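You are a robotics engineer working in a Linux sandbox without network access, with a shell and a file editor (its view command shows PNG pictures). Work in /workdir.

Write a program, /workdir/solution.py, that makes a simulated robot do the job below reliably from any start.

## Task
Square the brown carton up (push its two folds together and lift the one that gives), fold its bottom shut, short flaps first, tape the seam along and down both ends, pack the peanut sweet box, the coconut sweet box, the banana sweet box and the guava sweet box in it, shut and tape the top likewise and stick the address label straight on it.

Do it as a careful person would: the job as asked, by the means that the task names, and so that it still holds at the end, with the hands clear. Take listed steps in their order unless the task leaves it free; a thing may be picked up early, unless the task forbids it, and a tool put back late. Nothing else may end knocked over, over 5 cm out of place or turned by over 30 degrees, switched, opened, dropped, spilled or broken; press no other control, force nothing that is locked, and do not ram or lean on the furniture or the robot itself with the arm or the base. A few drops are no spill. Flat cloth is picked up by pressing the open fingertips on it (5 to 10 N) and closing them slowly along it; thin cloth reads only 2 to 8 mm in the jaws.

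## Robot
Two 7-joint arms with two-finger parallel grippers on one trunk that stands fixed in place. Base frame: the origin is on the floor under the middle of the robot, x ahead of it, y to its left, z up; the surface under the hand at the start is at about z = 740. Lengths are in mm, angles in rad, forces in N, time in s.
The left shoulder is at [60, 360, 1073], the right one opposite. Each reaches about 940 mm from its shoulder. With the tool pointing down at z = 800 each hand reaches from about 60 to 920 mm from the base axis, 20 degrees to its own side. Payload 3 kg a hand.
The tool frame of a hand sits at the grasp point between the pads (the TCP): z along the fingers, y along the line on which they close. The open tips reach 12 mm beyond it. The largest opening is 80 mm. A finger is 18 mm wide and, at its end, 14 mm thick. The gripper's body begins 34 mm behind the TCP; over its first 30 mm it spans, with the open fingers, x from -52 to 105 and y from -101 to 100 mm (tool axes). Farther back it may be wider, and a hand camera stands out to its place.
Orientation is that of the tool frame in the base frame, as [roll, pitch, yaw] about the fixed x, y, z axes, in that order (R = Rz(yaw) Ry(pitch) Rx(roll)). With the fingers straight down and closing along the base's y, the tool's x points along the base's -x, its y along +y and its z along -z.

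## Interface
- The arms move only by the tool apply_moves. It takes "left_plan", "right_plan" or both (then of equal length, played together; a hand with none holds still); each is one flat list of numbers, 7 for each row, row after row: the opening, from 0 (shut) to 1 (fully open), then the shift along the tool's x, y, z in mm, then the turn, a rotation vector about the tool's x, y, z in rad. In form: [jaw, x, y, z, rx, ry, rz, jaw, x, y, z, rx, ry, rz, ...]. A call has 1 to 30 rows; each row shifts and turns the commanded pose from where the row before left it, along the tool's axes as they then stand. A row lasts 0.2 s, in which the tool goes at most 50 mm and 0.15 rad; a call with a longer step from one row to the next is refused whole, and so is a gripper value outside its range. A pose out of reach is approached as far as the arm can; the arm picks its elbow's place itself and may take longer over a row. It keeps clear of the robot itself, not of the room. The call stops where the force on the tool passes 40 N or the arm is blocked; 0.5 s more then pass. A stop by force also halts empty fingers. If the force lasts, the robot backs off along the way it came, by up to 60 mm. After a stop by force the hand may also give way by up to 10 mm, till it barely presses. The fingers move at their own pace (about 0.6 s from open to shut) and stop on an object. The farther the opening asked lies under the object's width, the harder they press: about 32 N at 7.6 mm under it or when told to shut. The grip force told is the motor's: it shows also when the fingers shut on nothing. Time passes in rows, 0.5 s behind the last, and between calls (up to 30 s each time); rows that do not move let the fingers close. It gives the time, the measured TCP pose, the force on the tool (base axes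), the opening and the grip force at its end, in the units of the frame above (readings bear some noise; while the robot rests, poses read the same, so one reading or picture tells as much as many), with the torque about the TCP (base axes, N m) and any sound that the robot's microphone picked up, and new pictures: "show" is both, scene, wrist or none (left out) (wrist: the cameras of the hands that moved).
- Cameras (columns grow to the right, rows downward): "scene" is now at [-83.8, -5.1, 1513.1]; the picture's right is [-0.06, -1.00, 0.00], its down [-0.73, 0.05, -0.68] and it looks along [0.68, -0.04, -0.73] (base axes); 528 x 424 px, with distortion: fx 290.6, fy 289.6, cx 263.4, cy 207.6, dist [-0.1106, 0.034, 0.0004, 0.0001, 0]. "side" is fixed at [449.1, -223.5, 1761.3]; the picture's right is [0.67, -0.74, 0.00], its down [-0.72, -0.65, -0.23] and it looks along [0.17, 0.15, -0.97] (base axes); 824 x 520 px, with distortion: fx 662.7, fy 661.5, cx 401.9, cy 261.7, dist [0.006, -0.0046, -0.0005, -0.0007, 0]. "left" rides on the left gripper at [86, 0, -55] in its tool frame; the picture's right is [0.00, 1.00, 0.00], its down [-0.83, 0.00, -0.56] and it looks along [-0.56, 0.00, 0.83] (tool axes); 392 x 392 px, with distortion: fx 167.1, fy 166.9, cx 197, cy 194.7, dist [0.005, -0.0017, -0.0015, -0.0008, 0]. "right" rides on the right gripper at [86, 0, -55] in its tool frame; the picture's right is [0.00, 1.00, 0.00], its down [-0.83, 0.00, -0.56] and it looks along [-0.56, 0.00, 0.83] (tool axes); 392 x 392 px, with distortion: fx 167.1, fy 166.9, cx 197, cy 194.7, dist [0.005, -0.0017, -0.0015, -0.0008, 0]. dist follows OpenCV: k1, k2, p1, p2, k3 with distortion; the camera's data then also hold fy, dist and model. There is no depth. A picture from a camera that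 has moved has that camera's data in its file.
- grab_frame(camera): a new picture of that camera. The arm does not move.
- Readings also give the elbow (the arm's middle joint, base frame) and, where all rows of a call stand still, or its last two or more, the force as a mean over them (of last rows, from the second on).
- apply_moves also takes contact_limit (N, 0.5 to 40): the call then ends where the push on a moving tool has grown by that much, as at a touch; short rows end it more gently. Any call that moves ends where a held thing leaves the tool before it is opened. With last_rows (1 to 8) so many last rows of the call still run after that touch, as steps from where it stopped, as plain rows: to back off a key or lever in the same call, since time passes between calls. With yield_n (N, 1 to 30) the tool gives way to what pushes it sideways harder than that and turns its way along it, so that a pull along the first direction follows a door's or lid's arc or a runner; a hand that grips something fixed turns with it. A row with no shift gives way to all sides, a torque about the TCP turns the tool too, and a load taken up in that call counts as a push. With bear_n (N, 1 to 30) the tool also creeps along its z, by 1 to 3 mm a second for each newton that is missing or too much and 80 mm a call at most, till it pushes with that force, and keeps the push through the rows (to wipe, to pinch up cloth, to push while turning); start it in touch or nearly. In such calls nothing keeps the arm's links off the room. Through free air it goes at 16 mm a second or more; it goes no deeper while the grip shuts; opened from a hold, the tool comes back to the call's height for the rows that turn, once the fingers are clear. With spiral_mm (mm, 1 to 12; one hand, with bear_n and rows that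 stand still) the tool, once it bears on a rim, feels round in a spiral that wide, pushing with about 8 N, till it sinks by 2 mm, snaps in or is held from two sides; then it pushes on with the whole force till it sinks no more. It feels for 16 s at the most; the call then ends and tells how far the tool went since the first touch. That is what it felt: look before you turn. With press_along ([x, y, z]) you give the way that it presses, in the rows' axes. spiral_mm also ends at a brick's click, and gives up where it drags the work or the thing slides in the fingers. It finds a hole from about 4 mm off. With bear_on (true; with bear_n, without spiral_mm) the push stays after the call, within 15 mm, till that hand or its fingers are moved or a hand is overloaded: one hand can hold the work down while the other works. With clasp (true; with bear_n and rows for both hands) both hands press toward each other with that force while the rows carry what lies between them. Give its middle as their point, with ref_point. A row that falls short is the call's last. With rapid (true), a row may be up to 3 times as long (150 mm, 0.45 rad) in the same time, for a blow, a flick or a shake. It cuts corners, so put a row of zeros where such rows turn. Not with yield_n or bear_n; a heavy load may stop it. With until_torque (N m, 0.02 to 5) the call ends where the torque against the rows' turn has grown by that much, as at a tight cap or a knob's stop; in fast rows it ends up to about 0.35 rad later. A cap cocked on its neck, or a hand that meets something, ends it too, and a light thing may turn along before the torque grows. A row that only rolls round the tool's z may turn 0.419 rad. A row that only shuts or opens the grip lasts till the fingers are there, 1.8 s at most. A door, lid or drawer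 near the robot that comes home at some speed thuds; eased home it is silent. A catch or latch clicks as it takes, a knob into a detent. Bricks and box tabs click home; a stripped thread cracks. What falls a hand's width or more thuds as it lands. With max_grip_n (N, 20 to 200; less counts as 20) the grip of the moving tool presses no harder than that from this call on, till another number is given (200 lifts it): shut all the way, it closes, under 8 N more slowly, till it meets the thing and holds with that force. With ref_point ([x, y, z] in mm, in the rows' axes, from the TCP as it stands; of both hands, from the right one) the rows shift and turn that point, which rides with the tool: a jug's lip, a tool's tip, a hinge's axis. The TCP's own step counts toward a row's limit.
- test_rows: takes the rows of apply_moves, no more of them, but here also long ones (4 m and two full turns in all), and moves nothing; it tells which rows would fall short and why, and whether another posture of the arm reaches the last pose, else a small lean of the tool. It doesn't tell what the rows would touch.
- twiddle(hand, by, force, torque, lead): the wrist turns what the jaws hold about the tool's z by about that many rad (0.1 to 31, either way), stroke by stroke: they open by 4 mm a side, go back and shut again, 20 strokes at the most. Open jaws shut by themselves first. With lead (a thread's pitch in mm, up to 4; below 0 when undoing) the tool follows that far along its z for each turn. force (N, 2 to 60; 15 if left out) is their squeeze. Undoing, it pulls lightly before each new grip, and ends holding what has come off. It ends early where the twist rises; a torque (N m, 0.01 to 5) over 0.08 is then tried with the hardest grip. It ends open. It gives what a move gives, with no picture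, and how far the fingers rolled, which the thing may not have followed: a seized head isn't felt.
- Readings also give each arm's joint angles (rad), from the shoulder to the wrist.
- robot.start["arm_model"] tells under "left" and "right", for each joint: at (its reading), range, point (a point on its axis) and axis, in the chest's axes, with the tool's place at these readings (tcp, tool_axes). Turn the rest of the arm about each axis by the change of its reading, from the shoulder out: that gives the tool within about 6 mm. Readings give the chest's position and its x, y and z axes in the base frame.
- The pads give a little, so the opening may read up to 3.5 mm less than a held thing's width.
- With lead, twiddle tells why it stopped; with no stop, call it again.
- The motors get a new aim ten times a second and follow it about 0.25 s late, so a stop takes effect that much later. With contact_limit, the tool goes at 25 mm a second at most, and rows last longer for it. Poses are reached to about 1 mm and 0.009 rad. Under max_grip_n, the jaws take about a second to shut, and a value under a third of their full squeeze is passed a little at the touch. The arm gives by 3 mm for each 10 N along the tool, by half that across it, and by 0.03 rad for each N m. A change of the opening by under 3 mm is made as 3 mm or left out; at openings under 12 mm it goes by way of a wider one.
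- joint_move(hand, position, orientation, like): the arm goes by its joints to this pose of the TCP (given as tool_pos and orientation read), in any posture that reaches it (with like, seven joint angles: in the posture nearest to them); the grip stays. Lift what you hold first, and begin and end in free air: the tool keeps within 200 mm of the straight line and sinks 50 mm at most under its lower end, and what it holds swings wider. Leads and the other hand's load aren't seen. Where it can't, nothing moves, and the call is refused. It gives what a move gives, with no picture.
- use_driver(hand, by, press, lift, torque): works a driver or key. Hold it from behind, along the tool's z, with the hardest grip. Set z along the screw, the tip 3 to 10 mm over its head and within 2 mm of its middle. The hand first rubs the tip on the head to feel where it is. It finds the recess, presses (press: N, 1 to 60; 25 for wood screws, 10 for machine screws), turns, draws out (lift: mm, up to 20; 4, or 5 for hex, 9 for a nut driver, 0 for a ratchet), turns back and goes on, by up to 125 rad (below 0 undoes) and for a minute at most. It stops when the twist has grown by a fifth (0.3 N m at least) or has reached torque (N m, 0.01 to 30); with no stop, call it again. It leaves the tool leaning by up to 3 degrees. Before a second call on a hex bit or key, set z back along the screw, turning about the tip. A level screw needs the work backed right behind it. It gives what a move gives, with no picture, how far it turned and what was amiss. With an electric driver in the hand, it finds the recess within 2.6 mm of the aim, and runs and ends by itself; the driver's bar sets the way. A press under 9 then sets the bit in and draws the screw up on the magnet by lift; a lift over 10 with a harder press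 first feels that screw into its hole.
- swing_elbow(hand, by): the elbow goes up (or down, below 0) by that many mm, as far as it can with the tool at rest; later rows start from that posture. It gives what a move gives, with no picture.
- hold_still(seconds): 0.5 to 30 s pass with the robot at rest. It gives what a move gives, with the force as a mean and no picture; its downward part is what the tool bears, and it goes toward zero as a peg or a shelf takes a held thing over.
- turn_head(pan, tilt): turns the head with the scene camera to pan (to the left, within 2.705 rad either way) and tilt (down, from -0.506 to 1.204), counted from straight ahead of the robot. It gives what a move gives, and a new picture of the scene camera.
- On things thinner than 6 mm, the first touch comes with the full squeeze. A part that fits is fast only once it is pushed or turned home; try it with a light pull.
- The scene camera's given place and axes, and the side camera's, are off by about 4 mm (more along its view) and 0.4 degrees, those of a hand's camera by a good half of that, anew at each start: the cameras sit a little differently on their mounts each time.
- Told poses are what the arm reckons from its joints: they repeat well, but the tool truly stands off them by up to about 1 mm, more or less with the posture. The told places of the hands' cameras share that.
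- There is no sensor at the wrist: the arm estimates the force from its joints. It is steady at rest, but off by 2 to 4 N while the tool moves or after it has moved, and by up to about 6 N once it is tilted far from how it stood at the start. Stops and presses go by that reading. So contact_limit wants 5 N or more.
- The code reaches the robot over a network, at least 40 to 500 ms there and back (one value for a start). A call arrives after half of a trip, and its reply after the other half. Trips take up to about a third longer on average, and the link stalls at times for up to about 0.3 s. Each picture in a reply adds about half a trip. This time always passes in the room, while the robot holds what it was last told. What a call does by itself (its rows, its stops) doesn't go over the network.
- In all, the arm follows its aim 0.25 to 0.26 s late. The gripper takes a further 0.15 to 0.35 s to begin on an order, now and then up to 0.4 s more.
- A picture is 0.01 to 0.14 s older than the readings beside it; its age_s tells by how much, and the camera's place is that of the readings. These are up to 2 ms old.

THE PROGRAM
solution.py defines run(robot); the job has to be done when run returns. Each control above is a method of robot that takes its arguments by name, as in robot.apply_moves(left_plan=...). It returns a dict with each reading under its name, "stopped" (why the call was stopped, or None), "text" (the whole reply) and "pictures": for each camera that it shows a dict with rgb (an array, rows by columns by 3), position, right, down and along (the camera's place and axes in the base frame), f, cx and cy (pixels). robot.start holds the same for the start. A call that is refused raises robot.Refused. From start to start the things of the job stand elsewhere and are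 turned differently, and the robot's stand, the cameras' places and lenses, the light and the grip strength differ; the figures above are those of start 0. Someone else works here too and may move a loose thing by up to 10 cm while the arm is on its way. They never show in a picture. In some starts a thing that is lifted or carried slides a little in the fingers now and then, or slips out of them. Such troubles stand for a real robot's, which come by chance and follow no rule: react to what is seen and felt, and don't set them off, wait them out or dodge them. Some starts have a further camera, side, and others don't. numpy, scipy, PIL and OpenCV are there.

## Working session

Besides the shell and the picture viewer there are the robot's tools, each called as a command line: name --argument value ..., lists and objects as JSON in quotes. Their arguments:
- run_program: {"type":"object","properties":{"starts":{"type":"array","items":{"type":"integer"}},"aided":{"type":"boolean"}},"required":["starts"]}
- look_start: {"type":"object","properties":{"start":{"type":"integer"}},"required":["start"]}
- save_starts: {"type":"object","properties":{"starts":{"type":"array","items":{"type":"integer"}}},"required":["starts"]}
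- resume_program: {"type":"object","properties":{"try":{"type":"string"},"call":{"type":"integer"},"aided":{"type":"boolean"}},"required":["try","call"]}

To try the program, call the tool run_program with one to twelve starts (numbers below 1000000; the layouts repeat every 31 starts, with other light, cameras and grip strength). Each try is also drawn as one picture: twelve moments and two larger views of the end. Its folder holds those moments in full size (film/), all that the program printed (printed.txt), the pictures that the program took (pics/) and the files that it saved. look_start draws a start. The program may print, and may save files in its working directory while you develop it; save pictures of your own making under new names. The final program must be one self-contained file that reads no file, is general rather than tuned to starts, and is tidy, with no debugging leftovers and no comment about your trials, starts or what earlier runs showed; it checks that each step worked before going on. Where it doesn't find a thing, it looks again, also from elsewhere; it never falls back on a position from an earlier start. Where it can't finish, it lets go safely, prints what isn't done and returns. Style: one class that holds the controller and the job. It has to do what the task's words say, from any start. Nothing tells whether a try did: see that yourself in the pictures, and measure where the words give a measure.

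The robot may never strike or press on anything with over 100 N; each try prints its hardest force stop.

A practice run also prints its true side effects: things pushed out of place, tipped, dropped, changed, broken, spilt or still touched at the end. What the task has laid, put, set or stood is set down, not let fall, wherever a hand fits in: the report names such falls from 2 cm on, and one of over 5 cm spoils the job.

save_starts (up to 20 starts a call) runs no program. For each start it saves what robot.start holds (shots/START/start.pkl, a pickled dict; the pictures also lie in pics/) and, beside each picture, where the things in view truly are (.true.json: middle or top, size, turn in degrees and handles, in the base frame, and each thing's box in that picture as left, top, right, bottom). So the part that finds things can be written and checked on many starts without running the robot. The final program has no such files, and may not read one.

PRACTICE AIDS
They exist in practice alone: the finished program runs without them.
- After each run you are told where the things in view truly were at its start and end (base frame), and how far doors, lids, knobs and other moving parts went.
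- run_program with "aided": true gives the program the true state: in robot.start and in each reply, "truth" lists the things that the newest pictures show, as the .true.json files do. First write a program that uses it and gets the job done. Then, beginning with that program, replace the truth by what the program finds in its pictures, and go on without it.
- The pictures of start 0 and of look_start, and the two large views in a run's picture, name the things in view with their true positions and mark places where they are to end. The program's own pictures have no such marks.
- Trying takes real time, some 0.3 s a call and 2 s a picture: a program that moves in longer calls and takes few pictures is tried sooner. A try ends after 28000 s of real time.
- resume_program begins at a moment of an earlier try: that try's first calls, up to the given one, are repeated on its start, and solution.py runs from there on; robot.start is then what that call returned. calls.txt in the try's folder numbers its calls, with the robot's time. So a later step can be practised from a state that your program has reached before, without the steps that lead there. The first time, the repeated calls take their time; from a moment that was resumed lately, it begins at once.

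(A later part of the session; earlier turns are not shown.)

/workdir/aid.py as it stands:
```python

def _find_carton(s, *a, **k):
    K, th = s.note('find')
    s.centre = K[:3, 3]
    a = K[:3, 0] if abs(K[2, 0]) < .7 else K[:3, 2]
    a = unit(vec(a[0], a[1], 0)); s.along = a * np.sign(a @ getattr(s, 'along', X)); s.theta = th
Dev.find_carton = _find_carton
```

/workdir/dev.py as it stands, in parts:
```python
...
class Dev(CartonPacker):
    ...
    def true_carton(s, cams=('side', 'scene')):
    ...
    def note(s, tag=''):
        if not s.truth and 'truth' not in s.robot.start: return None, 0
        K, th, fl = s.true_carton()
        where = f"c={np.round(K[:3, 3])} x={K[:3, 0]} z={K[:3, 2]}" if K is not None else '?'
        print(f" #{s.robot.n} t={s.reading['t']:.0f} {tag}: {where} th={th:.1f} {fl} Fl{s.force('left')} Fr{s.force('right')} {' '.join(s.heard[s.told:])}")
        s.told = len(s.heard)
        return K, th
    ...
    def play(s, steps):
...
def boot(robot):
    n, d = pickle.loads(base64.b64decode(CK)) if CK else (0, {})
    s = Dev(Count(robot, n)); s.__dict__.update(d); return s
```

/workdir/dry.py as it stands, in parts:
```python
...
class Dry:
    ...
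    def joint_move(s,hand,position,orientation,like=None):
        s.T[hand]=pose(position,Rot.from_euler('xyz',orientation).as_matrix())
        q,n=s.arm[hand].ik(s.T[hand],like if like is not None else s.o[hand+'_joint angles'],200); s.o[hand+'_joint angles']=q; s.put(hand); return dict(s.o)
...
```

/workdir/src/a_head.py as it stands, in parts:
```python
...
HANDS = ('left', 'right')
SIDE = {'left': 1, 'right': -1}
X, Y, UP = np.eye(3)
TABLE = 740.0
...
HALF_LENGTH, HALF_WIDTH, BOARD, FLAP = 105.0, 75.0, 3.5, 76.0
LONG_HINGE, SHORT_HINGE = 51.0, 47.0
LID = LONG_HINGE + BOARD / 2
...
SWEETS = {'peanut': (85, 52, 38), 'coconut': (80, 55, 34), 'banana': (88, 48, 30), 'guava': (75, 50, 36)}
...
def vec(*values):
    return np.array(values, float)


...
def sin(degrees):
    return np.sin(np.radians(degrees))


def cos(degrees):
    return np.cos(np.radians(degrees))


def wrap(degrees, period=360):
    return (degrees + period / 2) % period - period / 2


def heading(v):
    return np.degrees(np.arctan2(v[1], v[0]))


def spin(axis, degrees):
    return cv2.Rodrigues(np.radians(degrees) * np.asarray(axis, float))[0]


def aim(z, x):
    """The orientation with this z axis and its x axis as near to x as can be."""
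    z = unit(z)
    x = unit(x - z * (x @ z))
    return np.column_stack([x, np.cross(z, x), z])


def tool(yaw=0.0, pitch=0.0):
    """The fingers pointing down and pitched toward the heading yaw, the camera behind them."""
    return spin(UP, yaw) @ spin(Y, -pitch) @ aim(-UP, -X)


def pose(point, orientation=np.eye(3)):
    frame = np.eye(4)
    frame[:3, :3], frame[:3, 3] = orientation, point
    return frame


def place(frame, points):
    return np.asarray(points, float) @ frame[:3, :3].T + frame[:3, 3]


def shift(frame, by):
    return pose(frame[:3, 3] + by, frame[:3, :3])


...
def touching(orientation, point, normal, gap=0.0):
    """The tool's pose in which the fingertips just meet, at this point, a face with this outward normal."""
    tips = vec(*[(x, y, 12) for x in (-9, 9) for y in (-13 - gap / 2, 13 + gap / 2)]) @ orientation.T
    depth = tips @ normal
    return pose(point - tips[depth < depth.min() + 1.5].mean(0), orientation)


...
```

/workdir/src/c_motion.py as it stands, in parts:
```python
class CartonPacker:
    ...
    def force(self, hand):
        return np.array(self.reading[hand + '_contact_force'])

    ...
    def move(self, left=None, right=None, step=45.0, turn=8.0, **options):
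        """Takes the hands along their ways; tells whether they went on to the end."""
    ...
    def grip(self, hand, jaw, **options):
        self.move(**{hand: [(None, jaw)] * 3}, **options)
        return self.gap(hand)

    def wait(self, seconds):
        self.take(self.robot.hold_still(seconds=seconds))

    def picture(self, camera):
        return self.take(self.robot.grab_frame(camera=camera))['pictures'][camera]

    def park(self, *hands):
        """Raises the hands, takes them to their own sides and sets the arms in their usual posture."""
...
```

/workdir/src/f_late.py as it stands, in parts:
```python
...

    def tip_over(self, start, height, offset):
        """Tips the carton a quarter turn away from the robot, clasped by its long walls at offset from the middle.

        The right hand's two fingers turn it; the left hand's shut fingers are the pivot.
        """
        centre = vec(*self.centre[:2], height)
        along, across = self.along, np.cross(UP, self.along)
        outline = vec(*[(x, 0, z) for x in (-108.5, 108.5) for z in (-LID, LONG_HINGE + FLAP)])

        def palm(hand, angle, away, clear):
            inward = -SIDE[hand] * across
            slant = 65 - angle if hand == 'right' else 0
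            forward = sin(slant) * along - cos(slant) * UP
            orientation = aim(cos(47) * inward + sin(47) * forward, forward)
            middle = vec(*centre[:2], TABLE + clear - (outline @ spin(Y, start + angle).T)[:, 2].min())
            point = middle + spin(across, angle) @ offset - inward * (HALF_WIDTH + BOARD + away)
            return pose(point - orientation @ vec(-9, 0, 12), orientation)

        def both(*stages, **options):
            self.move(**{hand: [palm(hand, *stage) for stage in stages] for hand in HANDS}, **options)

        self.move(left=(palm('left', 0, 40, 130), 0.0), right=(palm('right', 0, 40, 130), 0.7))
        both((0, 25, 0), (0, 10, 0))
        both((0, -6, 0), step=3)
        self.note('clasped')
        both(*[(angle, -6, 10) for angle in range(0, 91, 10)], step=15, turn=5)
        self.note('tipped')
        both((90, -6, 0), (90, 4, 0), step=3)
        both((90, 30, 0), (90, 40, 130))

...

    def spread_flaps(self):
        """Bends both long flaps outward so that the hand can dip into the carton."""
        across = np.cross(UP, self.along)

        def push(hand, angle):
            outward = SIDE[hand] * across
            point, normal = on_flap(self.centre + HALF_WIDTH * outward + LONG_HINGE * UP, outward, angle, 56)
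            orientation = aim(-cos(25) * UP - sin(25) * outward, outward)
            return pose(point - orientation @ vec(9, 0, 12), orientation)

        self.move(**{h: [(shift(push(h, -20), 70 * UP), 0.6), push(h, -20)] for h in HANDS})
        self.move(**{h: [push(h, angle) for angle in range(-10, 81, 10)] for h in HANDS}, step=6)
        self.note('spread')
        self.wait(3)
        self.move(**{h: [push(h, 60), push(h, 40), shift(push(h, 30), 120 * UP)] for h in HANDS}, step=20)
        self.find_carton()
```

```bash
cd /workdir; cat > exp/f2.py <<'E'

def run(robot):
    s = boot(robot)
    s.grip('left', 0)
    P = vec(590, 20, 740)
    for pitch, roll in ((0, 0), (6, 0), (15, 0), (35, 0), (0, 8), (0, 20)):
        R = spin(X, roll) @ tool(0, pitch); T = touching(R, P, UP)
        s.move(left=[shift(T, 70 * UP), shift(T, 6 * UP)]); f0 = s.force('left')
        s.move(left=shift(T, -6 * UP), step=3); s.move(left=shift(T, vec(0, -14, -6)), step=3); a = s.force('left') - f0
        s.move(left=shift(T, vec(0, 6, -6)), step=3); b = s.force('left') - f0
        print('>>', pitch, roll, a, b, 'mu %.2f' % ((a[1] - b[1]) / (a[2] + b[2]))); s.move(left=shift(T, 70 * UP))
    s.picture('left'); s.park('left')
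    def z():
        K = s.true_carton(('side',))[0]; return (round(s.reading['t'] - t0, 1), round(K[2, 3] - 866)) if K is not None else None
    for lean, cam, jaw, press, kw in ((16, 1, .7, 6, {}), (8, 1, .7, 6, {}), (0, 1, .7, 6, {})):
        s.find_carton(); across = np.cross(UP, s.along)
        def palm(h, away, up=0):
            n = -SIDE[h] * across; R = aim(cos(lean) * n - sin(lean) * UP, -cam * UP)
            return pose(s.centre + (up + 35) * UP - n * (78.5 + away) - R @ vec(-9 * cam, 0, 12), R)
        try:
            s.move(**{h: [(palm(h, 50, 100), jaw), palm(h, 10)] for h in HANDS})
            s.move(**{h: palm(h, -press) for h in HANDS}, step=3); t0 = s.reading['t']
            s.move(**{h: palm(h, -press, 15) for h in HANDS}, step=10, **kw); r = [z()]
            for w in (2,): s.wait(w); r.append(z())
            print('>>', lean, cam, press, kw, r, s.force('left'), s.force('right'))
            s.move(**{h: [palm(h, -press), palm(h, 10)] for h in HANDS}, step=6); s.move(**{h: palm(h, 50, 100) for h in HANDS})
        except Trouble as e: print(str(e)[-200:])
E
./mk exp/f2.py 058 turn_over
```

```text
try 058_start22 call 308 ['308 408.6 s joint_move\n']
```

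resume_program --try "058_start22" --call 308 --aided true

```text
start 22: the program crashed; ended at 424 s after 18 calls; force stops 1, the hardest at 40 N; side effects: none; picture: runs/061_start22/film.png
truly, at the start (base frame, mm): brown carton middle [556.0, -105.0, 742.0], turned -90.0 degrees; peanut sweet box middle [448.0, 73.0, 759.0], turned -55.0 degrees; brown carton inside top [512.0, -105.0, 818.0], turned -90.0 degrees; coconut sweet box middle [478.0, 246.0, 757.0], turned -126.0 degrees; banana sweet box middle [556.0, 143.0, 755.0], turned -169.0 degrees; guava sweet box middle [770.0, 1.0, 758.0], turned 15.0 degrees; address label middle [713.0, 110.0, 815.0], turned -90.0 degrees; brown carton back top flap middle [644.0, -256.0, 751.0], turned to 0.0 degrees (shut 90.0, open 0.0); brown carton back wall middle [555.0, -255.0, 751.0], turned to 178.0 degrees (shut 90.0, open 0.0); label feeder middle [746.0, 110.0, 777.0], turned -90.0 degrees; brown carton back bottom flap middle [466.0, -255.0, 751.0], turned to 0.0 degrees (shut 90.0, open 0.0); brown carton front top flap middle [645.0, -106.0, 742.0], turned to 0.0 degrees (shut 90.0, open 0.0); brown carton left top flap middle [641.0, -76.0, 748.0], turned to 0.0 degrees (shut 90.0, open 0.0); brown carton left wall middle [556.0, -75.0, 748.0], turned to 2.0 degrees (shut 90.0, open 0.0); brown carton front bottom flap middle [467.0, -105.0, 742.0], turned to 0.0 degrees (shut 90.0, open 0.0); red tape gun middle [614.0, -566.0, 769.0], turned 10.0 degrees
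truly, at the end (base frame, mm): brown carton middle [556.0, -152.0, 866.0], turned -179.0 degrees; peanut sweet box middle [448.0, 73.0, 759.0], turned -55.0 degrees; brown carton inside top [557.0, -229.0, 911.0], turned -179.0 degrees; coconut sweet box middle [478.0, 246.0, 757.0], turned -126.0 degrees; banana sweet box middle [556.0, 143.0, 755.0], turned -169.0 degrees; guava sweet box middle [770.0, 1.0, 758.0], turned 15.0 degrees; address label middle [713.0, 110.0, 815.0], turned -90.0 degrees; brown carton front top flap middle [556.0, -153.0, 778.0], turned to 0.7 degrees (shut 90.0, open 0.0); label feeder middle [746.0, 110.0, 777.0], turned -90.0 degrees; brown carton left top flap middle [661.0, -227.0, 782.0], turned to 0.0 degrees (shut 90.0, open 0.0); brown carton front bottom flap middle [557.0, -190.0, 917.0], turned to 90.3 degrees (shut 90.0, open 0.0); brown carton back bottom flap middle [552.0, -268.0, 917.0], turned to 90.3 degrees (shut 90.0, open 0.0); brown carton back wall middle [553.0, -306.0, 866.0], turned to 92.5 degrees (shut 90.0, open 0.0); brown carton right bottom flap middle [486.0, -232.0, 913.0], turned to 90.0 degrees (shut 90.0, open 0.0); brown carton left wall middle [661.0, -227.0, 866.0], turned to 87.5 degrees (shut 90.0, open 0.0); brown carton right top flap middle [447.0, -231.0, 782.0], turned to 0.0 degrees (shut 90.0, open 0.0)
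truly, parts that move: brown carton back top flap turns from 90 (shut) to 0 (open) degrees: 0 at the start, 0 to 3.9 on the way, 3.9 at the end; brown carton back wall turns from 90 (shut) to 0 (open) degrees: 178 at the start, 92.5 to 178 on the way, 92.5 at the end; brown carton back bottom flap turns from 90 (shut) to 0 (open) degrees: 0 at the start, 0 to 90.3 on the way, 90.3 at the end; brown carton front top flap turns from 90 (shut) to 0 (open) degrees: 0 at the start, 0 to 0.7 on the way, 0.7 at the end; brown carton left top flap turns from 90 (shut) to 0 (open) degrees: 0 at the start, 0 to 0 on the way, 0 at the end; brown carton left wall turns from 90 (shut) to 0 (open) degrees: 2 at the start, 2 to 87.5 on the way, 87.5 at the end; brown carton front bottom flap turns from 90 (shut) to 0 (open) degrees: 0 at the start, 0 to 90.3 on the way, 90.3 at the end; brown carton right bottom flap turns from 90 (shut) to 0 (open) degrees: 90 at the start, 90 to 90 on the way, 90 at the end
>> 0 0 [-3.9 16.3 16.8] [-0.8 -8.7 10.8] mu 0.91
Traceback (most recent call last):
  File "solution.py", line 375, in run
    s.move(left=shift(T, -6 * UP), step=3); s.move(left=shift(T, vec(0, -14, -6)), step=3); a = s.force('left') - f0
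                                            ~~~~~~^^^^^^^^^^^^^^^^^^^^^^^^^^^^^^^^^^^^^^^^
  File "solution.py", line 203, in move
    raise Trouble('stopped: ' + str(reply['stopped']))
<run_path>.Trouble: stopped: stopped in row 4 (left hand): the force on the tool passed its limit at 40 N (the readings are from after the stop); the commanded pose is now the measured one
```

```bash
cd /workdir; sed -i 's/((0, 0), (6, 0), (15, 0), (35, 0), (0, 8), (0, 20))/((20, 0), (40, 0), (0, 20))/; s/-6 \* UP/-3 * UP/; s/vec(0, -14, -6)/vec(0, -9, -3)/; s/vec(0, 6, -6)/vec(0, 6, -3)/' exp/f2.py; ./mk exp/f2.py 058 turn_over
```

```text
try 058_start22 call 308 ['308 408.6 s joint_move\n']
```

resume_program --try "058_start22" --call 308 --aided true

```text
start 22: the program crashed; ended at 421 s after 14 calls; force stops 1, the hardest at 89 N; side effects: none; picture: runs/062_start22/film.png
truly, at the start (base frame, mm): brown carton middle [556.0, -105.0, 742.0], turned -90.0 degrees; peanut sweet box middle [448.0, 73.0, 759.0], turned -55.0 degrees; brown carton inside top [512.0, -105.0, 818.0], turned -90.0 degrees; coconut sweet box middle [478.0, 246.0, 757.0], turned -126.0 degrees; banana sweet box middle [556.0, 143.0, 755.0], turned -169.0 degrees; guava sweet box middle [770.0, 1.0, 758.0], turned 15.0 degrees; address label middle [713.0, 110.0, 815.0], turned -90.0 degrees; brown carton back top flap middle [644.0, -256.0, 751.0], turned to 0.0 degrees (shut 90.0, open 0.0); brown carton back wall middle [555.0, -255.0, 751.0], turned to 178.0 degrees (shut 90.0, open 0.0); label feeder middle [746.0, 110.0, 777.0], turned -90.0 degrees; brown carton back bottom flap middle [466.0, -255.0, 751.0], turned to 0.0 degrees (shut 90.0, open 0.0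); brown carton front top flap middle [645.0, -106.0, 742.0], turned to 0.0 degrees (shut 90.0, open 0.0); brown carton left top flap middle [641.0, -76.0, 748.0], turned to 0.0 degrees (shut 90.0, open 0.0); brown carton left wall middle [556.0, -75.0, 748.0], turned to 2.0 degrees (shut 90.0, open 0.0); brown carton front bottom flap middle [467.0, -105.0, 742.0], turned to 0.0 degrees (shut 90.0, open 0.0); red tape gun middle [614.0, -566.0, 769.0], turned 10.0 degrees
truly, at the end (base frame, mm): brown carton middle [556.0, -152.0, 866.0], turned -179.0 degrees; peanut sweet box middle [448.0, 73.0, 759.0], turned -56.0 degrees; brown carton inside top [557.0, -229.0, 911.0], turned -179.0 degrees; coconut sweet box middle [478.0, 246.0, 757.0], turned -126.0 degrees; guava sweet box middle [770.0, 1.0, 758.0], turned 15.0 degrees; address label middle [713.0, 110.0, 815.0], turned -90.0 degrees; brown carton front top flap middle [556.0, -153.0, 778.0], turned to 0.7 degrees (shut 90.0, open 0.0); label feeder middle [746.0, 110.0, 777.0], turned -90.0 degrees; brown carton front bottom flap middle [557.0, -190.0, 917.0], turned to 90.3 degrees (shut 90.0, open 0.0); brown carton left top flap middle [661.0, -227.0, 782.0], turned to 0.0 degrees (shut 90.0, open 0.0); brown carton left wall middle [661.0, -227.0, 866.0], turned to 87.5 degrees (shut 90.0, open 0.0); brown carton back bottom flap middle [552.0, -268.0, 917.0], turned to 90.3 degrees (shut 90.0, open 0.0); brown carton left bottom flap middle [623.0, -226.0, 913.0], turned to 90.0 degrees (shut 90.0, open 0.0); brown carton back wall middle [553.0, -306.0, 866.0], turned to 92.5 degrees (shut 90.0, open 0.0); brown carton right bottom flap middle [486.0, -232.0, 913.0], turned to 90.0 degrees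 (shut 90.0, open 0.0); brown carton right top flap middle [447.0, -231.0, 782.0], turned to 0.0 degrees (shut 90.0, open 0.0)
truly, parts that move: brown carton back top flap turns from 90 (shut) to 0 (open) degrees: 0 at the start, 0 to 3.9 on the way, 3.9 at the end; brown carton back wall turns from 90 (shut) to 0 (open) degrees: 178 at the start, 92.5 to 178 on the way, 92.5 at the end; brown carton back bottom flap turns from 90 (shut) to 0 (open) degrees: 0 at the start, 0 to 90.3 on the way, 90.3 at the end; brown carton front top flap turns from 90 (shut) to 0 (open) degrees: 0 at the start, 0 to 0.7 on the way, 0.7 at the end; brown carton left top flap turns from 90 (shut) to 0 (open) degrees: 0 at the start, 0 to 0 on the way, 0 at the end; brown carton left wall turns from 90 (shut) to 0 (open) degrees: 2 at the start, 2 to 87.5 on the way, 87.5 at the end; brown carton front bottom flap turns from 90 (shut) to 0 (open) degrees: 0 at the start, 0 to 90.3 on the way, 90.3 at the end; brown carton right bottom flap turns from 90 (shut) to 0 (open) degrees: 90 at the start, 90 to 90 on the way, 90 at the end
>> 20 0 [-3.  10.   6.8] [ 1.5 -5.2  3.4] mu 1.49
Traceback (most recent call last):
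  File "solution.py", line 374, in run
    s.move(left=[shift(T, 70 * UP), shift(T, 6 * UP)]); f0 = s.force('left')
    ~~~~~~^^^^^^^^^^^^^^^^^^^^^^^^^^^^^^^^^^^^^^^^^^^^
  File "solution.py", line 203, in move
    raise Trouble('stopped: ' + str(reply['stopped']))
<run_path>.Trouble: stopped: stopped in row 5 (left hand): the force on the tool passed its limit at 89 N (the readings are from after the stop); the commanded pose is now the measured one
```

```bash
cd /workdir; cat > exp/f2.py <<'E'

def run(robot):
    s = boot(robot)
    def z():
        K = s.true_carton(('side',))[0]; return (round(s.reading['t'] - t0, 1), np.round(K[:3, 3] - s.centre).tolist()) if K is not None else None
    for lean, cam, jaw, press, kw in ((35, 1, .7, 6, {}), (35, 1, .7, 2, dict(clasp=True, bear_n=12)), (12, 1, .7, 6, {}), (0, 1, .7, 6, {})):
        s.find_carton(); across = np.cross(UP, s.along)
        def palm(h, away, up=0, x=0):
            n = -SIDE[h] * across; R = aim(cos(lean) * n - sin(lean) * UP, -cam * UP)
            return pose(s.centre + x * X + (up + 35) * UP - n * (78.5 + away) - R @ vec(-9 * cam, 0, 12), R)
        try:
            s.move(**{h: [(palm(h, 50, 100), jaw), palm(h, 10)] for h in HANDS})
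            s.move(**{h: palm(h, -press) for h in HANDS}, step=3); t0 = s.reading['t']
            r = []
            if not kw:
                s.move(**{h: palm(h, -press, 0, 12) for h in HANDS}, step=4); r.append(z())
                s.move(**{h: palm(h, -press, 0, 0) for h in HANDS}, step=4); r.append(z())
            s.move(**{h: palm(h, -press, 10) for h in HANDS}, step=10, **kw); r.append(z())
            for w in (2,): s.wait(w); r.append(z())
            print('>>', lean, cam, press, kw, r, s.force('left'), s.force('right'))
            s.move(**{h: [palm(h, -press), palm(h, 10)] for h in HANDS}, step=6); s.move(**{h: palm(h, 50, 100) for h in HANDS})
        except Trouble as e: print(str(e)[-200:])
E
./mk exp/f2.py 058 turn_over
```

```text
try 058_start22 call 308 ['308 408.6 s joint_move\n']
```

resume_program --try "058_start22" --call 308 --aided true

```text
start 22: the program ran to its end; ended at 462 s after 74 calls; force stops 0; side effects: none; picture: runs/063_start22/film.png
truly, at the start (base frame, mm): brown carton middle [556.0, -105.0, 742.0], turned -90.0 degrees; peanut sweet box middle [448.0, 73.0, 759.0], turned -55.0 degrees; brown carton inside top [512.0, -105.0, 818.0], turned -90.0 degrees; coconut sweet box middle [478.0, 246.0, 757.0], turned -126.0 degrees; banana sweet box middle [556.0, 143.0, 755.0], turned -169.0 degrees; guava sweet box middle [770.0, 1.0, 758.0], turned 15.0 degrees; address label middle [713.0, 110.0, 815.0], turned -90.0 degrees; brown carton back top flap middle [644.0, -256.0, 751.0], turned to 0.0 degrees (shut 90.0, open 0.0); brown carton back wall middle [555.0, -255.0, 751.0], turned to 178.0 degrees (shut 90.0, open 0.0); label feeder middle [746.0, 110.0, 777.0], turned -90.0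 degrees; brown carton back bottom flap middle [466.0, -255.0, 751.0], turned to 0.0 degrees (shut 90.0, open 0.0); brown carton front top flap middle [645.0, -106.0, 742.0], turned to 0.0 degrees (shut 90.0, open 0.0); brown carton left top flap middle [641.0, -76.0, 748.0], turned to 0.0 degrees (shut 90.0, open 0.0); brown carton left wall middle [556.0, -75.0, 748.0], turned to 2.0 degrees (shut 90.0, open 0.0); brown carton front bottom flap middle [467.0, -105.0, 742.0], turned to 0.0 degrees (shut 90.0, open 0.0); red tape gun middle [614.0, -566.0, 769.0], turned 10.0 degrees
truly, at the end (base frame, mm): brown carton middle [556.0, -153.0, 866.0], turned -179.0 degrees; peanut sweet box middle [448.0, 73.0, 759.0], turned -55.0 degrees; brown carton inside top [558.0, -230.0, 911.0], turned -179.0 degrees; coconut sweet box middle [478.0, 246.0, 757.0], turned -126.0 degrees; banana sweet box middle [556.0, 143.0, 755.0], turned -169.0 degrees; guava sweet box middle [770.0, 1.0, 758.0], turned 15.0 degrees; address label middle [713.0, 110.0, 815.0], turned -90.0 degrees; brown carton back bottom flap middle [552.0, -268.0, 917.0], turned to 90.2 degrees (shut 90.0, open 0.0); brown carton front bottom flap middle [557.0, -191.0, 917.0], turned to 90.2 degrees (shut 90.0, open 0.0); brown carton back wall middle [553.0, -307.0, 866.0], turned to 92.6 degrees (shut 90.0, open 0.0); brown carton right bottom flap middle [486.0, -233.0, 913.0], turned to 89.9 degrees (shut 90.0, open 0.0); brown carton left bottom flap middle [623.0, -227.0, 913.0], turned to 89.9 degrees (shut 90.0, open 0.0); brown carton left wall middle [662.0, -227.0, 866.0], turned to 87.4 degrees (shut 90.0, open 0.0); brown carton right wall middle [448.0, -232.0, 866.0], turned to 87.4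 degrees (shut 90.0, open 0.0); brown carton front top flap middle [556.0, -153.0, 778.0], turned to 0.7 degrees (shut 90.0, open 0.0); brown carton left top flap middle [662.0, -227.0, 782.0], turned to 0.0 degrees (shut 90.0, open 0.0)
truly, parts that move: brown carton back top flap turns from 90 (shut) to 0 (open) degrees: 0 at the start, 0 to 3.9 on the way, 3.8 at the end; brown carton back wall turns from 90 (shut) to 0 (open) degrees: 178 at the start, 92.5 to 178 on the way, 92.6 at the end; brown carton back bottom flap turns from 90 (shut) to 0 (open) degrees: 0 at the start, 0 to 90.3 on the way, 90.2 at the end; brown carton front top flap turns from 90 (shut) to 0 (open) degrees: 0 at the start, -0.2 to 0.7 on the way, 0.7 at the end; brown carton left top flap turns from 90 (shut) to 0 (open) degrees: 0 at the start, 0 to 0 on the way, 0 at the end; brown carton left wall turns from 90 (shut) to 0 (open) degrees: 2 at the start, 2 to 87.5 on the way, 87.4 at the end; brown carton front bottom flap turns from 90 (shut) to 0 (open) degrees: 0 at the start, 0 to 90.3 on the way, 90.2 at the end; brown carton right bottom flap turns from 90 (shut) to 0 (open) degrees: 90 at the start, 89.9 to 90 on the way, 89.9 at the end
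 #309 t=409 find: c=[ 554. -229.  866.] x=[-1.   -0.02  0.  ] z=[-0. -0. -1.] th=87.5 kB=90 kt=4 fB=90 lB=90 rB=90 rt=0 Fl[-0.9  0.8 -1.3] Fr[-0.4 -0.1 -0.8] 
>> 35 1 6 {} [(1.3, [-0.0, -0.0, 0.0]), (2.7, [-0.0, 0.0, 0.0]), (3.7, [-0.0, -0.0, 0.0]), (6.4, [-0.0, 0.0, 0.0])] [ 1.6 10.3 -1.6] [ -1.  -12.   -1.4]
 #329 t=424 find: c=[ 554. -229.  866.] x=[-1.   -0.02  0.  ] z=[-0.  0. -1.] th=87.5 kB=90 kt=4 fB=90 ft=1 lB=90 rB=90 Fl[ 2.  -1.6 -1.9] Fr[-1.  -0.9 -1.1] 
>> 35 1 2 {'clasp': True, 'bear_n': 12} [(0.9, [0.0, -0.0, 0.0]), (3.6, [0.0, -0.0, 0.0])] [ 1.2  9.6 -3.1] [-1.7 -9.4 -1.2]
 #343 t=434 find: c=[ 554. -229.  866.] x=[-1.   -0.02  0.  ] z=[-0.  0. -1.] th=87.5 kB=90 kt=4 fB=90 ft=1 lB=90 rB=90 Fl[ 2.6 -0.6 -2.4] Fr[-0.6 -0.7 -2.1] 
>> 12 1 6 {} [(1.2, [14.0, -1.0, 1.0]), (2.7, [2.0, -1.0, 1.0]), (3.7, [2.0, -1.0, 10.0]), (6.4, [2.0, -1.0, 10.0])] [ 2.  15.8 -2.8] [  0.1 -17.2  -1.7]
 #363 t=448 find: c=[ 554. -230.  866.] x=[-1.   -0.02 -0.  ] z=[ 0. -0. -1.] th=87.5 kB=90 kt=4 fB=90 ft=0 lB=90 rB=90 Fl[ 3.1 -0.9 -2.6] Fr[-2.3 -1.3 -1.1] 
>> 0 1 6 {} [(1.3, [13.0, -1.0, 0.0]), (2.7, [2.0, -1.0, -0.0]), (3.7, [1.0, -0.0, 9.0]), (6.4, [2.0, -1.0, 9.0])] [-0.2 15.4 -3.6] [  0.9 -16.8  -2.8]
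```

```bash
cd /workdir
python3 - <<'P'
s=open('src/f_late.py').read()
a=s.index("    def tip_over"); b=s.index("    def spread_flaps")
s=s[:a]+'''    def tip_over(self, start, offset):
        """Tips the carton a quarter turn away from the robot, clasped by its long walls at offset from the middle.

        The fingertips only hold on card while they are nearly square to it.
        """
        across = np.cross(UP, self.along)
        outline = vec(*[(x, 0, z) for x in (-108.5, 108.5) for z in (-LID, LONG_HINGE + FLAP)])

        def palm(hand, angle, away, clear):
            inward = -SIDE[hand] * across
            lean = -10 if start == 180 else 10
            upright = aim(cos(lean) * inward - sin(lean) * UP, UP)
            orientation = spin(across, start + angle) @ upright
            middle = vec(*self.centre[:2], TABLE + clear - (outline @ spin(Y, start + angle).T)[:, 2].min())
            point = middle + spin(across, angle) @ offset - inward * (HALF_WIDTH + BOARD + away)
            return pose(point - orientation @ vec(9 * np.sign(lean), 0, 12), orientation)

        def both(*stages, **options):
            self.move(**{hand: [palm(hand, *stage) for stage in stages] for hand in HANDS}, **options)

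        self.move(**{hand: (palm(hand, 0, 40, 60), 0.65) for hand in HANDS})
        both((0, 25, 0), (0, 10, 0))
        both((0, -5, 0), step=3)
        self.note('clasped')
        both(*[(angle, -5, 10) for angle in range(0, 91, 10)], step=15, turn=5)
        self.note('tipped')
        both((90, -5, 0), (90, 4, 0), step=3)
        both((90, 30, 0), (90, 40, 60))

    def turn_over(self):
        self.find_carton()
        self.tip_over(180, 33 * UP - 55 * self.along)
        self.find_carton()
        self.tip_over(270, 50 * UP - 36 * self.along)
        self.park(*HANDS)
        self.find_carton()

'''+s[b:]
open('src/f_late.py','w').write(s)
P
cat > exp/f1.py <<'E'

def run(robot):
    s = boot(robot)
    s.play(['turn_over', 'spread_flaps'])
E
./mk exp/f1.py 058 turn_over
```

```text
try 058_start22 call 308 ['308 408.6 s joint_move\n']
```

resume_program --try "058_start22" --call 308 --aided true

```text
start 22: the program ran to its end; ended at 459 s after 43 calls; force stops 0; side effects: none; picture: runs/064_start22/film.png
truly, at the start (base frame, mm): brown carton middle [556.0, -105.0, 742.0], turned -90.0 degrees; peanut sweet box middle [448.0, 73.0, 759.0], turned -55.0 degrees; brown carton inside top [512.0, -105.0, 818.0], turned -90.0 degrees; coconut sweet box middle [478.0, 246.0, 757.0], turned -126.0 degrees; banana sweet box middle [556.0, 143.0, 755.0], turned -169.0 degrees; guava sweet box middle [770.0, 1.0, 758.0], turned 15.0 degrees; address label middle [713.0, 110.0, 815.0], turned -90.0 degrees; brown carton back top flap middle [644.0, -256.0, 751.0], turned to 0.0 degrees (shut 90.0, open 0.0); brown carton back wall middle [555.0, -255.0, 751.0], turned to 178.0 degrees (shut 90.0, open 0.0); label feeder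 middle [746.0, 110.0, 777.0], turned -90.0 degrees; brown carton back bottom flap middle [466.0, -255.0, 751.0], turned to 0.0 degrees (shut 90.0, open 0.0); brown carton front top flap middle [645.0, -106.0, 742.0], turned to 0.0 degrees (shut 90.0, open 0.0); brown carton left top flap middle [641.0, -76.0, 748.0], turned to 0.0 degrees (shut 90.0, open 0.0); brown carton left wall middle [556.0, -75.0, 748.0], turned to 2.0 degrees (shut 90.0, open 0.0); brown carton front bottom flap middle [467.0, -105.0, 742.0], turned to 0.0 degrees (shut 90.0, open 0.0); red tape gun middle [614.0, -566.0, 769.0], turned 10.0 degrees
truly, at the end (base frame, mm): brown carton middle [548.0, -150.0, 792.0], turned 2.0 degrees; peanut sweet box middle [448.0, 73.0, 759.0], turned -55.0 degrees; brown carton inside top [551.0, -226.0, 748.0], turned 2.0 degrees; coconut sweet box middle [478.0, 246.0, 757.0], turned -126.0 degrees; banana sweet box middle [556.0, 143.0, 755.0], turned -169.0 degrees; guava sweet box middle [770.0, 1.0, 758.0], turned 15.0 degrees; address label middle [713.0, 110.0, 815.0], turned -90.0 degrees; brown carton back top flap middle [562.0, -329.0, 871.0], turned to -42.7 degrees (shut 90.0, open 0.0); brown carton front top flap middle [547.0, -124.0, 871.0], turned to -42.2 degrees (shut 90.0, open 0.0); brown carton right top flap middle [661.0, -222.0, 877.0], turned to 0.0 degrees (shut 90.0, open 0.0); brown carton left top flap middle [448.0, -231.0, 877.0], turned to 0.1 degrees (shut 90.0, open 0.0); brown carton back wall middle [561.0, -303.0, 792.0], turned to 92.5 degrees (shut 90.0, open 0.0); brown carton right wall middle [661.0, -222.0, 792.0], turned to 87.5 degrees (shut 90.0, open 0.0); brown carton left wall middle [448.0, -231.0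, 792.0], turned to 87.5 degrees (shut 90.0, open 0.0); brown carton back bottom flap middle [559.0, -265.0, 742.0], turned to 90.2 degrees (shut 90.0, open 0.0); brown carton front bottom flap middle [550.0, -188.0, 742.0], turned to 90.2 degrees (shut 90.0, open 0.0)
truly, parts that move: brown carton back top flap turns from 90 (shut) to 0 (open) degrees: 0 at the start, -77.2 to 3.9 on the way, -42.7 at the end; brown carton back wall turns from 90 (shut) to 0 (open) degrees: 178 at the start, 92.5 to 178 on the way, 92.5 at the end; brown carton back bottom flap turns from 90 (shut) to 0 (open) degrees: 0 at the start, 0 to 90.3 on the way, 90.2 at the end; brown carton front top flap turns from 90 (shut) to 0 (open) degrees: 0 at the start, -76.5 to 0.7 on the way, -42.2 at the end; brown carton left top flap turns from 90 (shut) to 0 (open) degrees: 0 at the start, 0 to 0.1 on the way, 0.1 at the end; brown carton left wall turns from 90 (shut) to 0 (open) degrees: 2 at the start, 2 to 87.5 on the way, 87.5 at the end; brown carton front bottom flap turns from 90 (shut) to 0 (open) degrees: 0 at the start, 0 to 90.3 on the way, 90.2 at the end; brown carton right bottom flap turns from 90 (shut) to 0 (open) degrees: 90 at the start, 89.9 to 90 on the way, 89.9 at the end
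STEP turn_over call 308 t 409
 #309 t=409 find: c=[ 554. -229.  866.] x=[-1.   -0.02  0.  ] z=[-0. -0. -1.] th=87.5 kB=90 kt=4 fB=90 lB=90 rB=90 rt=0 Fl[-0.9  0.8 -1.3] Fr[-0.4 -0.1 -0.8] 
 #316 t=417 clasped: c=[ 555. -229.  866.] x=[-1.   -0.02  0.  ] z=[-0.  0. -1.] th=87.5 kB=90 kt=4 fB=90 ft=0 lB=90 rB=90 rt=0 Fl[-0.1 10.8  1.2] Fr[ -0.5 -11.9  -1.2] 
 #319 t=422 tipped: c=[ 555. -229.  859.] x=[-0.  0.  1.] z=[-1.   -0.03 -0.  ] th=87.5 kB=90 kt=4 fB=90 ft=0 lt=0 rB=90 rt=0 Fl[ 1.8  7.7 -0.4] Fr[-0.6 -9.8 -1.1] 
 #324 t=425 find: c=[ 555. -228.  848.] x=[ 0.   -0.05  1.  ] z=[-1.   -0.06 -0.  ] th=87.5 kB=90 kt=4 fB=90 ft=0 lt=0 rB=90 rt=0 Fl[ 2.6 -1.8 -2.6] Fr[-1.9 -0.3 -1.8] 
 #331 t=430 clasped: c=[ 556. -226.  849.] x=[ 0.   -0.03  1.  ] z=[-1.   -0.05 -0.  ] th=87.5 kB=90 kt=4 fB=90 ft=0 lt=0 rB=90 rt=0 Fl[ 0.4 11.5 -0.2] Fr[ -1.3 -11.2   0.7] 
 #334 t=434 tipped: c=[ 557. -228.  803.] x=[1.   0.04 0.  ] z=[-0.    0.01  1.  ] th=87.5 kB=90 kt=4 fB=90 ft=0 lB=90 rB=90 rt=0 Fl[-1.3  9.1 -1.7] Fr[ 1.8 -9.7 -1.5] 
 #342 t=444 find: c=[ 555. -227.  792.] x=[ 1.    0.04 -0.  ] z=[0. 0. 1.] th=87.5 kB=90 kt=4 ft=0 lB=90 lt=0 rt=0 Fl[ 0.7 -2.  -2.4] Fr[-0.6 -0.1 -0.5] 
STEP spread_flaps call 342 t 444
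 #347 t=452 spread: c=[ 554. -227.  792.] x=[1.   0.04 0.  ] z=[-0. -0.  1.] th=87.5 kB=90 kt=-77 fB=90 ft=-76 lt=0 rB=90 rt=0 Fl[ 0.5 -4.2  5.3] Fr[-0.6 -0.6  3.9] 
 #351 t=458 find: c=[ 554. -227.  792.] x=[1.   0.04 0.  ] z=[-0. -0.  1.] th=87.5 kB=90 kt=-43 fB=90 ft=-42 lt=0 rB=90 rt=0 Fl[ 1.6  0.4 -3.1] Fr[-0.6  0.3 -2. ]
```

```bash
cd /workdir
cat >> aid.py <<'E'
def _find_sweet(s, name, *a, **k):
    s.truth = {}; s.picture('side'); s.picture('scene'); t = s.truth[name + ' sweet box']
    return pose(vec(*t['centre'][:2], TABLE + SWEETS[name][2] / 2), spin(UP, t['yaw']))
Dev.find_sweet = _find_sweet
def sweets(s):
    s.truth = {}; s.picture('side'); s.picture('left')
    print('   ', [(n[:3], np.round(np.array(t['centre']) - s.centre * [1, 1, 0]).tolist(), t['yaw'], t.get('tilt')) for n, t in s.truth.items() if 'sweet' in n and np.linalg.norm(np.array(t['centre']) - s.centre) < 150])
Dev.sweets = sweets
E
cat > exp/f3.py <<'E'

def pack(s, name, end, tilt, pitch, base, off):
    L, W, Hh = SWEETS[name]; B = s.find_sweet(name)
    want = 0 if end > 0 else -180
    yaw = heading(B[:3, 0]); yaw = -70 + wrap(yaw + 70, 180)
    G = pose(B[:3, 3] + spin(UP, yaw) @ vec(off, 0, Hh / 2 + 1), tool(yaw, -tilt))
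    s.move(left=[(shift(G, 200 * UP), .95), shift(G, 30 * UP)]); s.move(left=G, step=10)
    print(name, 'gap', s.grip('left', 0, max_grip_n=20))
    s.move(left=shift(G, (1000 - G[2, 3]) * UP))
    rel = np.linalg.inv(G) @ B
    R = tool(heading(s.along) + want, pitch)
    corners = place(pose(vec(0, 0, 0), R) @ rel, vec(*[(x, 0, z) for x in (-L / 2, L / 2) for z in (-Hh / 2, Hh / 2)]))
    low = corners[np.lexsort((end * corners @ s.along, np.round(corners[:, 2], 2)))[0]]
    p = s.centre + end * s.along * 12 - low; p[2] = max(812, base - low[2]); print('   TCP', p - s.centre * [1, 1, 0], 'gap below', p[2] + low[2] - base)
    T = pose(p, R)
    s.move(left=[pose(vec(*(p[:2] + [0, 200]), 1000), tool(-90 if end < 0 else -30, 0)), shift(T, (1000 - p[2]) * UP), shift(T, 70 * UP)])
    s.move(left=T, step=8); s.note('down'); s.sweets()
    s.grip('left', (W + 14) / 80); s.sweets()
    s.move(left=shift(T, 70 * UP), step=15); s.move(left=[shift(T, 180 * UP), pose(vec(*(p[:2] + [0, 250]), 1000), tool(-90 if end < 0 else -30, 0))]); s.note('out'); s.sweets()
def run(robot):
    s = boot(robot)
    s.play([('park', lambda s: s.park(*HANDS)), ('p1', lambda s: pack(s, 'peanut', 1, 18, 10, 747, 18)), ('p2', lambda s: pack(s, 'coconut', -1, 0, 0, 747, -6))])
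E
./mk exp/f3.py 064 end
```

```text
try 064_start22 call 351 ['351 458.6 s grab_frame\n']
```

resume_program --try "064_start22" --call 351 --aided true

```text
start 22: the program ran to its end; ended at 511 s after 58 calls; force stops 0; side effects: peanut sweet box was let fall 3 cm into its place; coconut sweet box was let fall 4 cm into its place; picture: runs/065_start22/film.png
truly, at the start (base frame, mm): brown carton middle [556.0, -105.0, 742.0], turned -90.0 degrees; peanut sweet box middle [448.0, 73.0, 759.0], turned -55.0 degrees; brown carton inside top [512.0, -105.0, 818.0], turned -90.0 degrees; coconut sweet box middle [478.0, 246.0, 757.0], turned -126.0 degrees; banana sweet box middle [556.0, 143.0, 755.0], turned -169.0 degrees; guava sweet box middle [770.0, 1.0, 758.0], turned 15.0 degrees; address label middle [713.0, 110.0, 815.0], turned -90.0 degrees; brown carton back top flap middle [644.0, -256.0, 751.0], turned to 0.0 degrees (shut 90.0, open 0.0); brown carton back wall middle [555.0, -255.0, 751.0], turned to 178.0 degrees (shut 90.0, open 0.0); label feeder middle [746.0, 110.0, 777.0], turned -90.0 degrees; brown carton back bottom flap middle [466.0, -255.0, 751.0], turned to 0.0 degrees (shut 90.0, open 0.0); brown carton front top flap middle [645.0, -106.0, 742.0], turned to 0.0 degrees (shut 90.0, open 0.0); brown carton left top flap middle [641.0, -76.0, 748.0], turned to 0.0 degrees (shut 90.0, open 0.0); brown carton left wall middle [556.0, -75.0, 748.0], turned to 2.0 degrees (shut 90.0, open 0.0); brown carton front bottom flap middle [467.0, -105.0, 742.0], turned to 0.0 degrees (shut 90.0, open 0.0); red tape gun middle [614.0, -566.0, 769.0], turned 10.0 degrees
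truly, at the end (base frame, mm): brown carton middle [548.0, -148.0, 792.0], turned 2.0 degrees; peanut sweet box middle [608.0, -226.0, 766.0], turned 3.0 degrees; brown carton inside top [551.0, -225.0, 748.0], turned 2.0 degrees; coconut sweet box middle [503.0, -232.0, 764.0], turned -176.0 degrees; banana sweet box middle [556.0, 143.0, 755.0], turned -169.0 degrees; guava sweet box middle [770.0, 1.0, 758.0], turned 15.0 degrees; address label middle [713.0, 110.0, 815.0], turned -90.0 degrees; brown carton front top flap middle [547.0, -123.0, 871.0], turned to -42.2 degrees (shut 90.0, open 0.0); brown carton back top flap middle [561.0, -327.0, 871.0], turned to -42.7 degrees (shut 90.0, open 0.0); brown carton left top flap middle [447.0, -229.0, 877.0], turned to 0.1 degrees (shut 90.0, open 0.0); brown carton right top flap middle [661.0, -221.0, 877.0], turned to 0.0 degrees (shut 90.0, open 0.0); brown carton left wall middle [447.0, -229.0, 792.0], turned to 87.5 degrees (shut 90.0, open 0.0); brown carton front bottom flap middle [549.0, -187.0, 742.0], turned to 90.1 degrees (shut 90.0, open 0.0); brown carton back wall middle [560.0, -302.0, 792.0], turned to 92.5 degrees (shut 90.0, open 0.0); label feeder middle [746.0, 110.0, 777.0], turned -90.0 degrees; brown carton right wall middle [661.0, -221.0, 792.0], turned to 87.5 degrees (shut 90.0, open 0.0)
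truly, parts that move: brown carton back top flap turns from 90 (shut) to 0 (open) degrees: 0 at the start, -77.2 to 3.9 on the way, -42.7 at the end; brown carton back wall turns from 90 (shut) to 0 (open) degrees: 178 at the start, 92.5 to 178 on the way, 92.5 at the end; brown carton back bottom flap turns from 90 (shut) to 0 (open) degrees: 0 at the start, 0 to 90.3 on the way, 90.1 at the end; brown carton front top flap turns from 90 (shut) to 0 (open) degrees: 0 at the start, -76.5 to 0.7 on the way, -42.2 at the end; brown carton left top flap turns from 90 (shut) to 0 (open) degrees: 0 at the start, 0 to 0.1 on the way, 0.1 at the end; brown carton left wall turns from 90 (shut) to 0 (open) degrees: 2 at the start, 2 to 87.5 on the way, 87.5 at the end; brown carton front bottom flap turns from 90 (shut) to 0 (open) degrees: 0 at the start, 0 to 90.3 on the way, 90.1 at the end; brown carton right bottom flap turns from 90 (shut) to 0 (open) degrees: 90 at the start, 89.8 to 90 on the way, 89.8 at the end
STEP park call 351 t 459
STEP p1 call 353 t 462
peanut gap 51.1
   TCP [ 47.07   1.97 812.  ] gap below 2.1620143299554684
 #368 t=476 down: c=[ 554. -227.  792.] x=[ 1.    0.04 -0.  ] z=[0. 0. 1.] th=87.5 kB=90 kt=-57 fB=90 ft=-58 lB=90 rB=90 rt=0 Fl[ 0.3  0.2 15. ] Fr[-0.4  0.8 -0.9] 
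    [('pea', [42.0, 1.0, 797.0], 2.0, 28)]
    [('pea', [55.0, -0.0, 766.0], 3.0, 0)]
 #379 t=484 out: c=[ 554. -225.  792.] x=[1.   0.04 0.  ] z=[ 0. -0.  1.] th=87.5 kt=-43 fB=90 ft=-42 lt=0 rt=0 Fl[ 0.  -1.5 -0.8] Fr[-0.4  1.2 -0.6] 
    [('pea', [54.0, 1.0, 766.0], 3.0, 0)]
STEP p2 call 381 t 484
coconut gap 53.8
   TCP [-45.96  -1.92 812.  ] gap below 29.999999999999886
 #396 t=501 down: c=[ 554. -225.  792.] x=[1.   0.04 0.  ] z=[-0. -0.  1.] th=87.5 kB=90 kt=-61 fB=90 ft=-53 lB=90 lt=0 rB=90 Fl[-2.7  0.2 13.4] Fr[ 0.   0.1 -0.7] 
    [('pea', [54.0, 1.0, 766.0], 3.0, 0), ('coc', [-52.0, -4.0, 803.0], -178.0, 0)]
    [('pea', [54.0, 1.0, 766.0], 3.0, 0), ('coc', [-51.0, -5.0, 764.0], -176.0, 0)]
 #407 t=510 out: c=[ 554. -225.  792.] x=[1.   0.04 0.  ] z=[ 0. -0.  1.] th=87.5 kt=-43 fB=90 ft=-42 lt=0 rt=0 Fl[ 1.7 -2.3  0.3] Fr[-1.1  0.5  0.1] 
    [('pea', [54.0, 1.0, 766.0], 3.0, 0), ('coc', [-51.0, -5.0, 764.0], -176.0, 0)]
```

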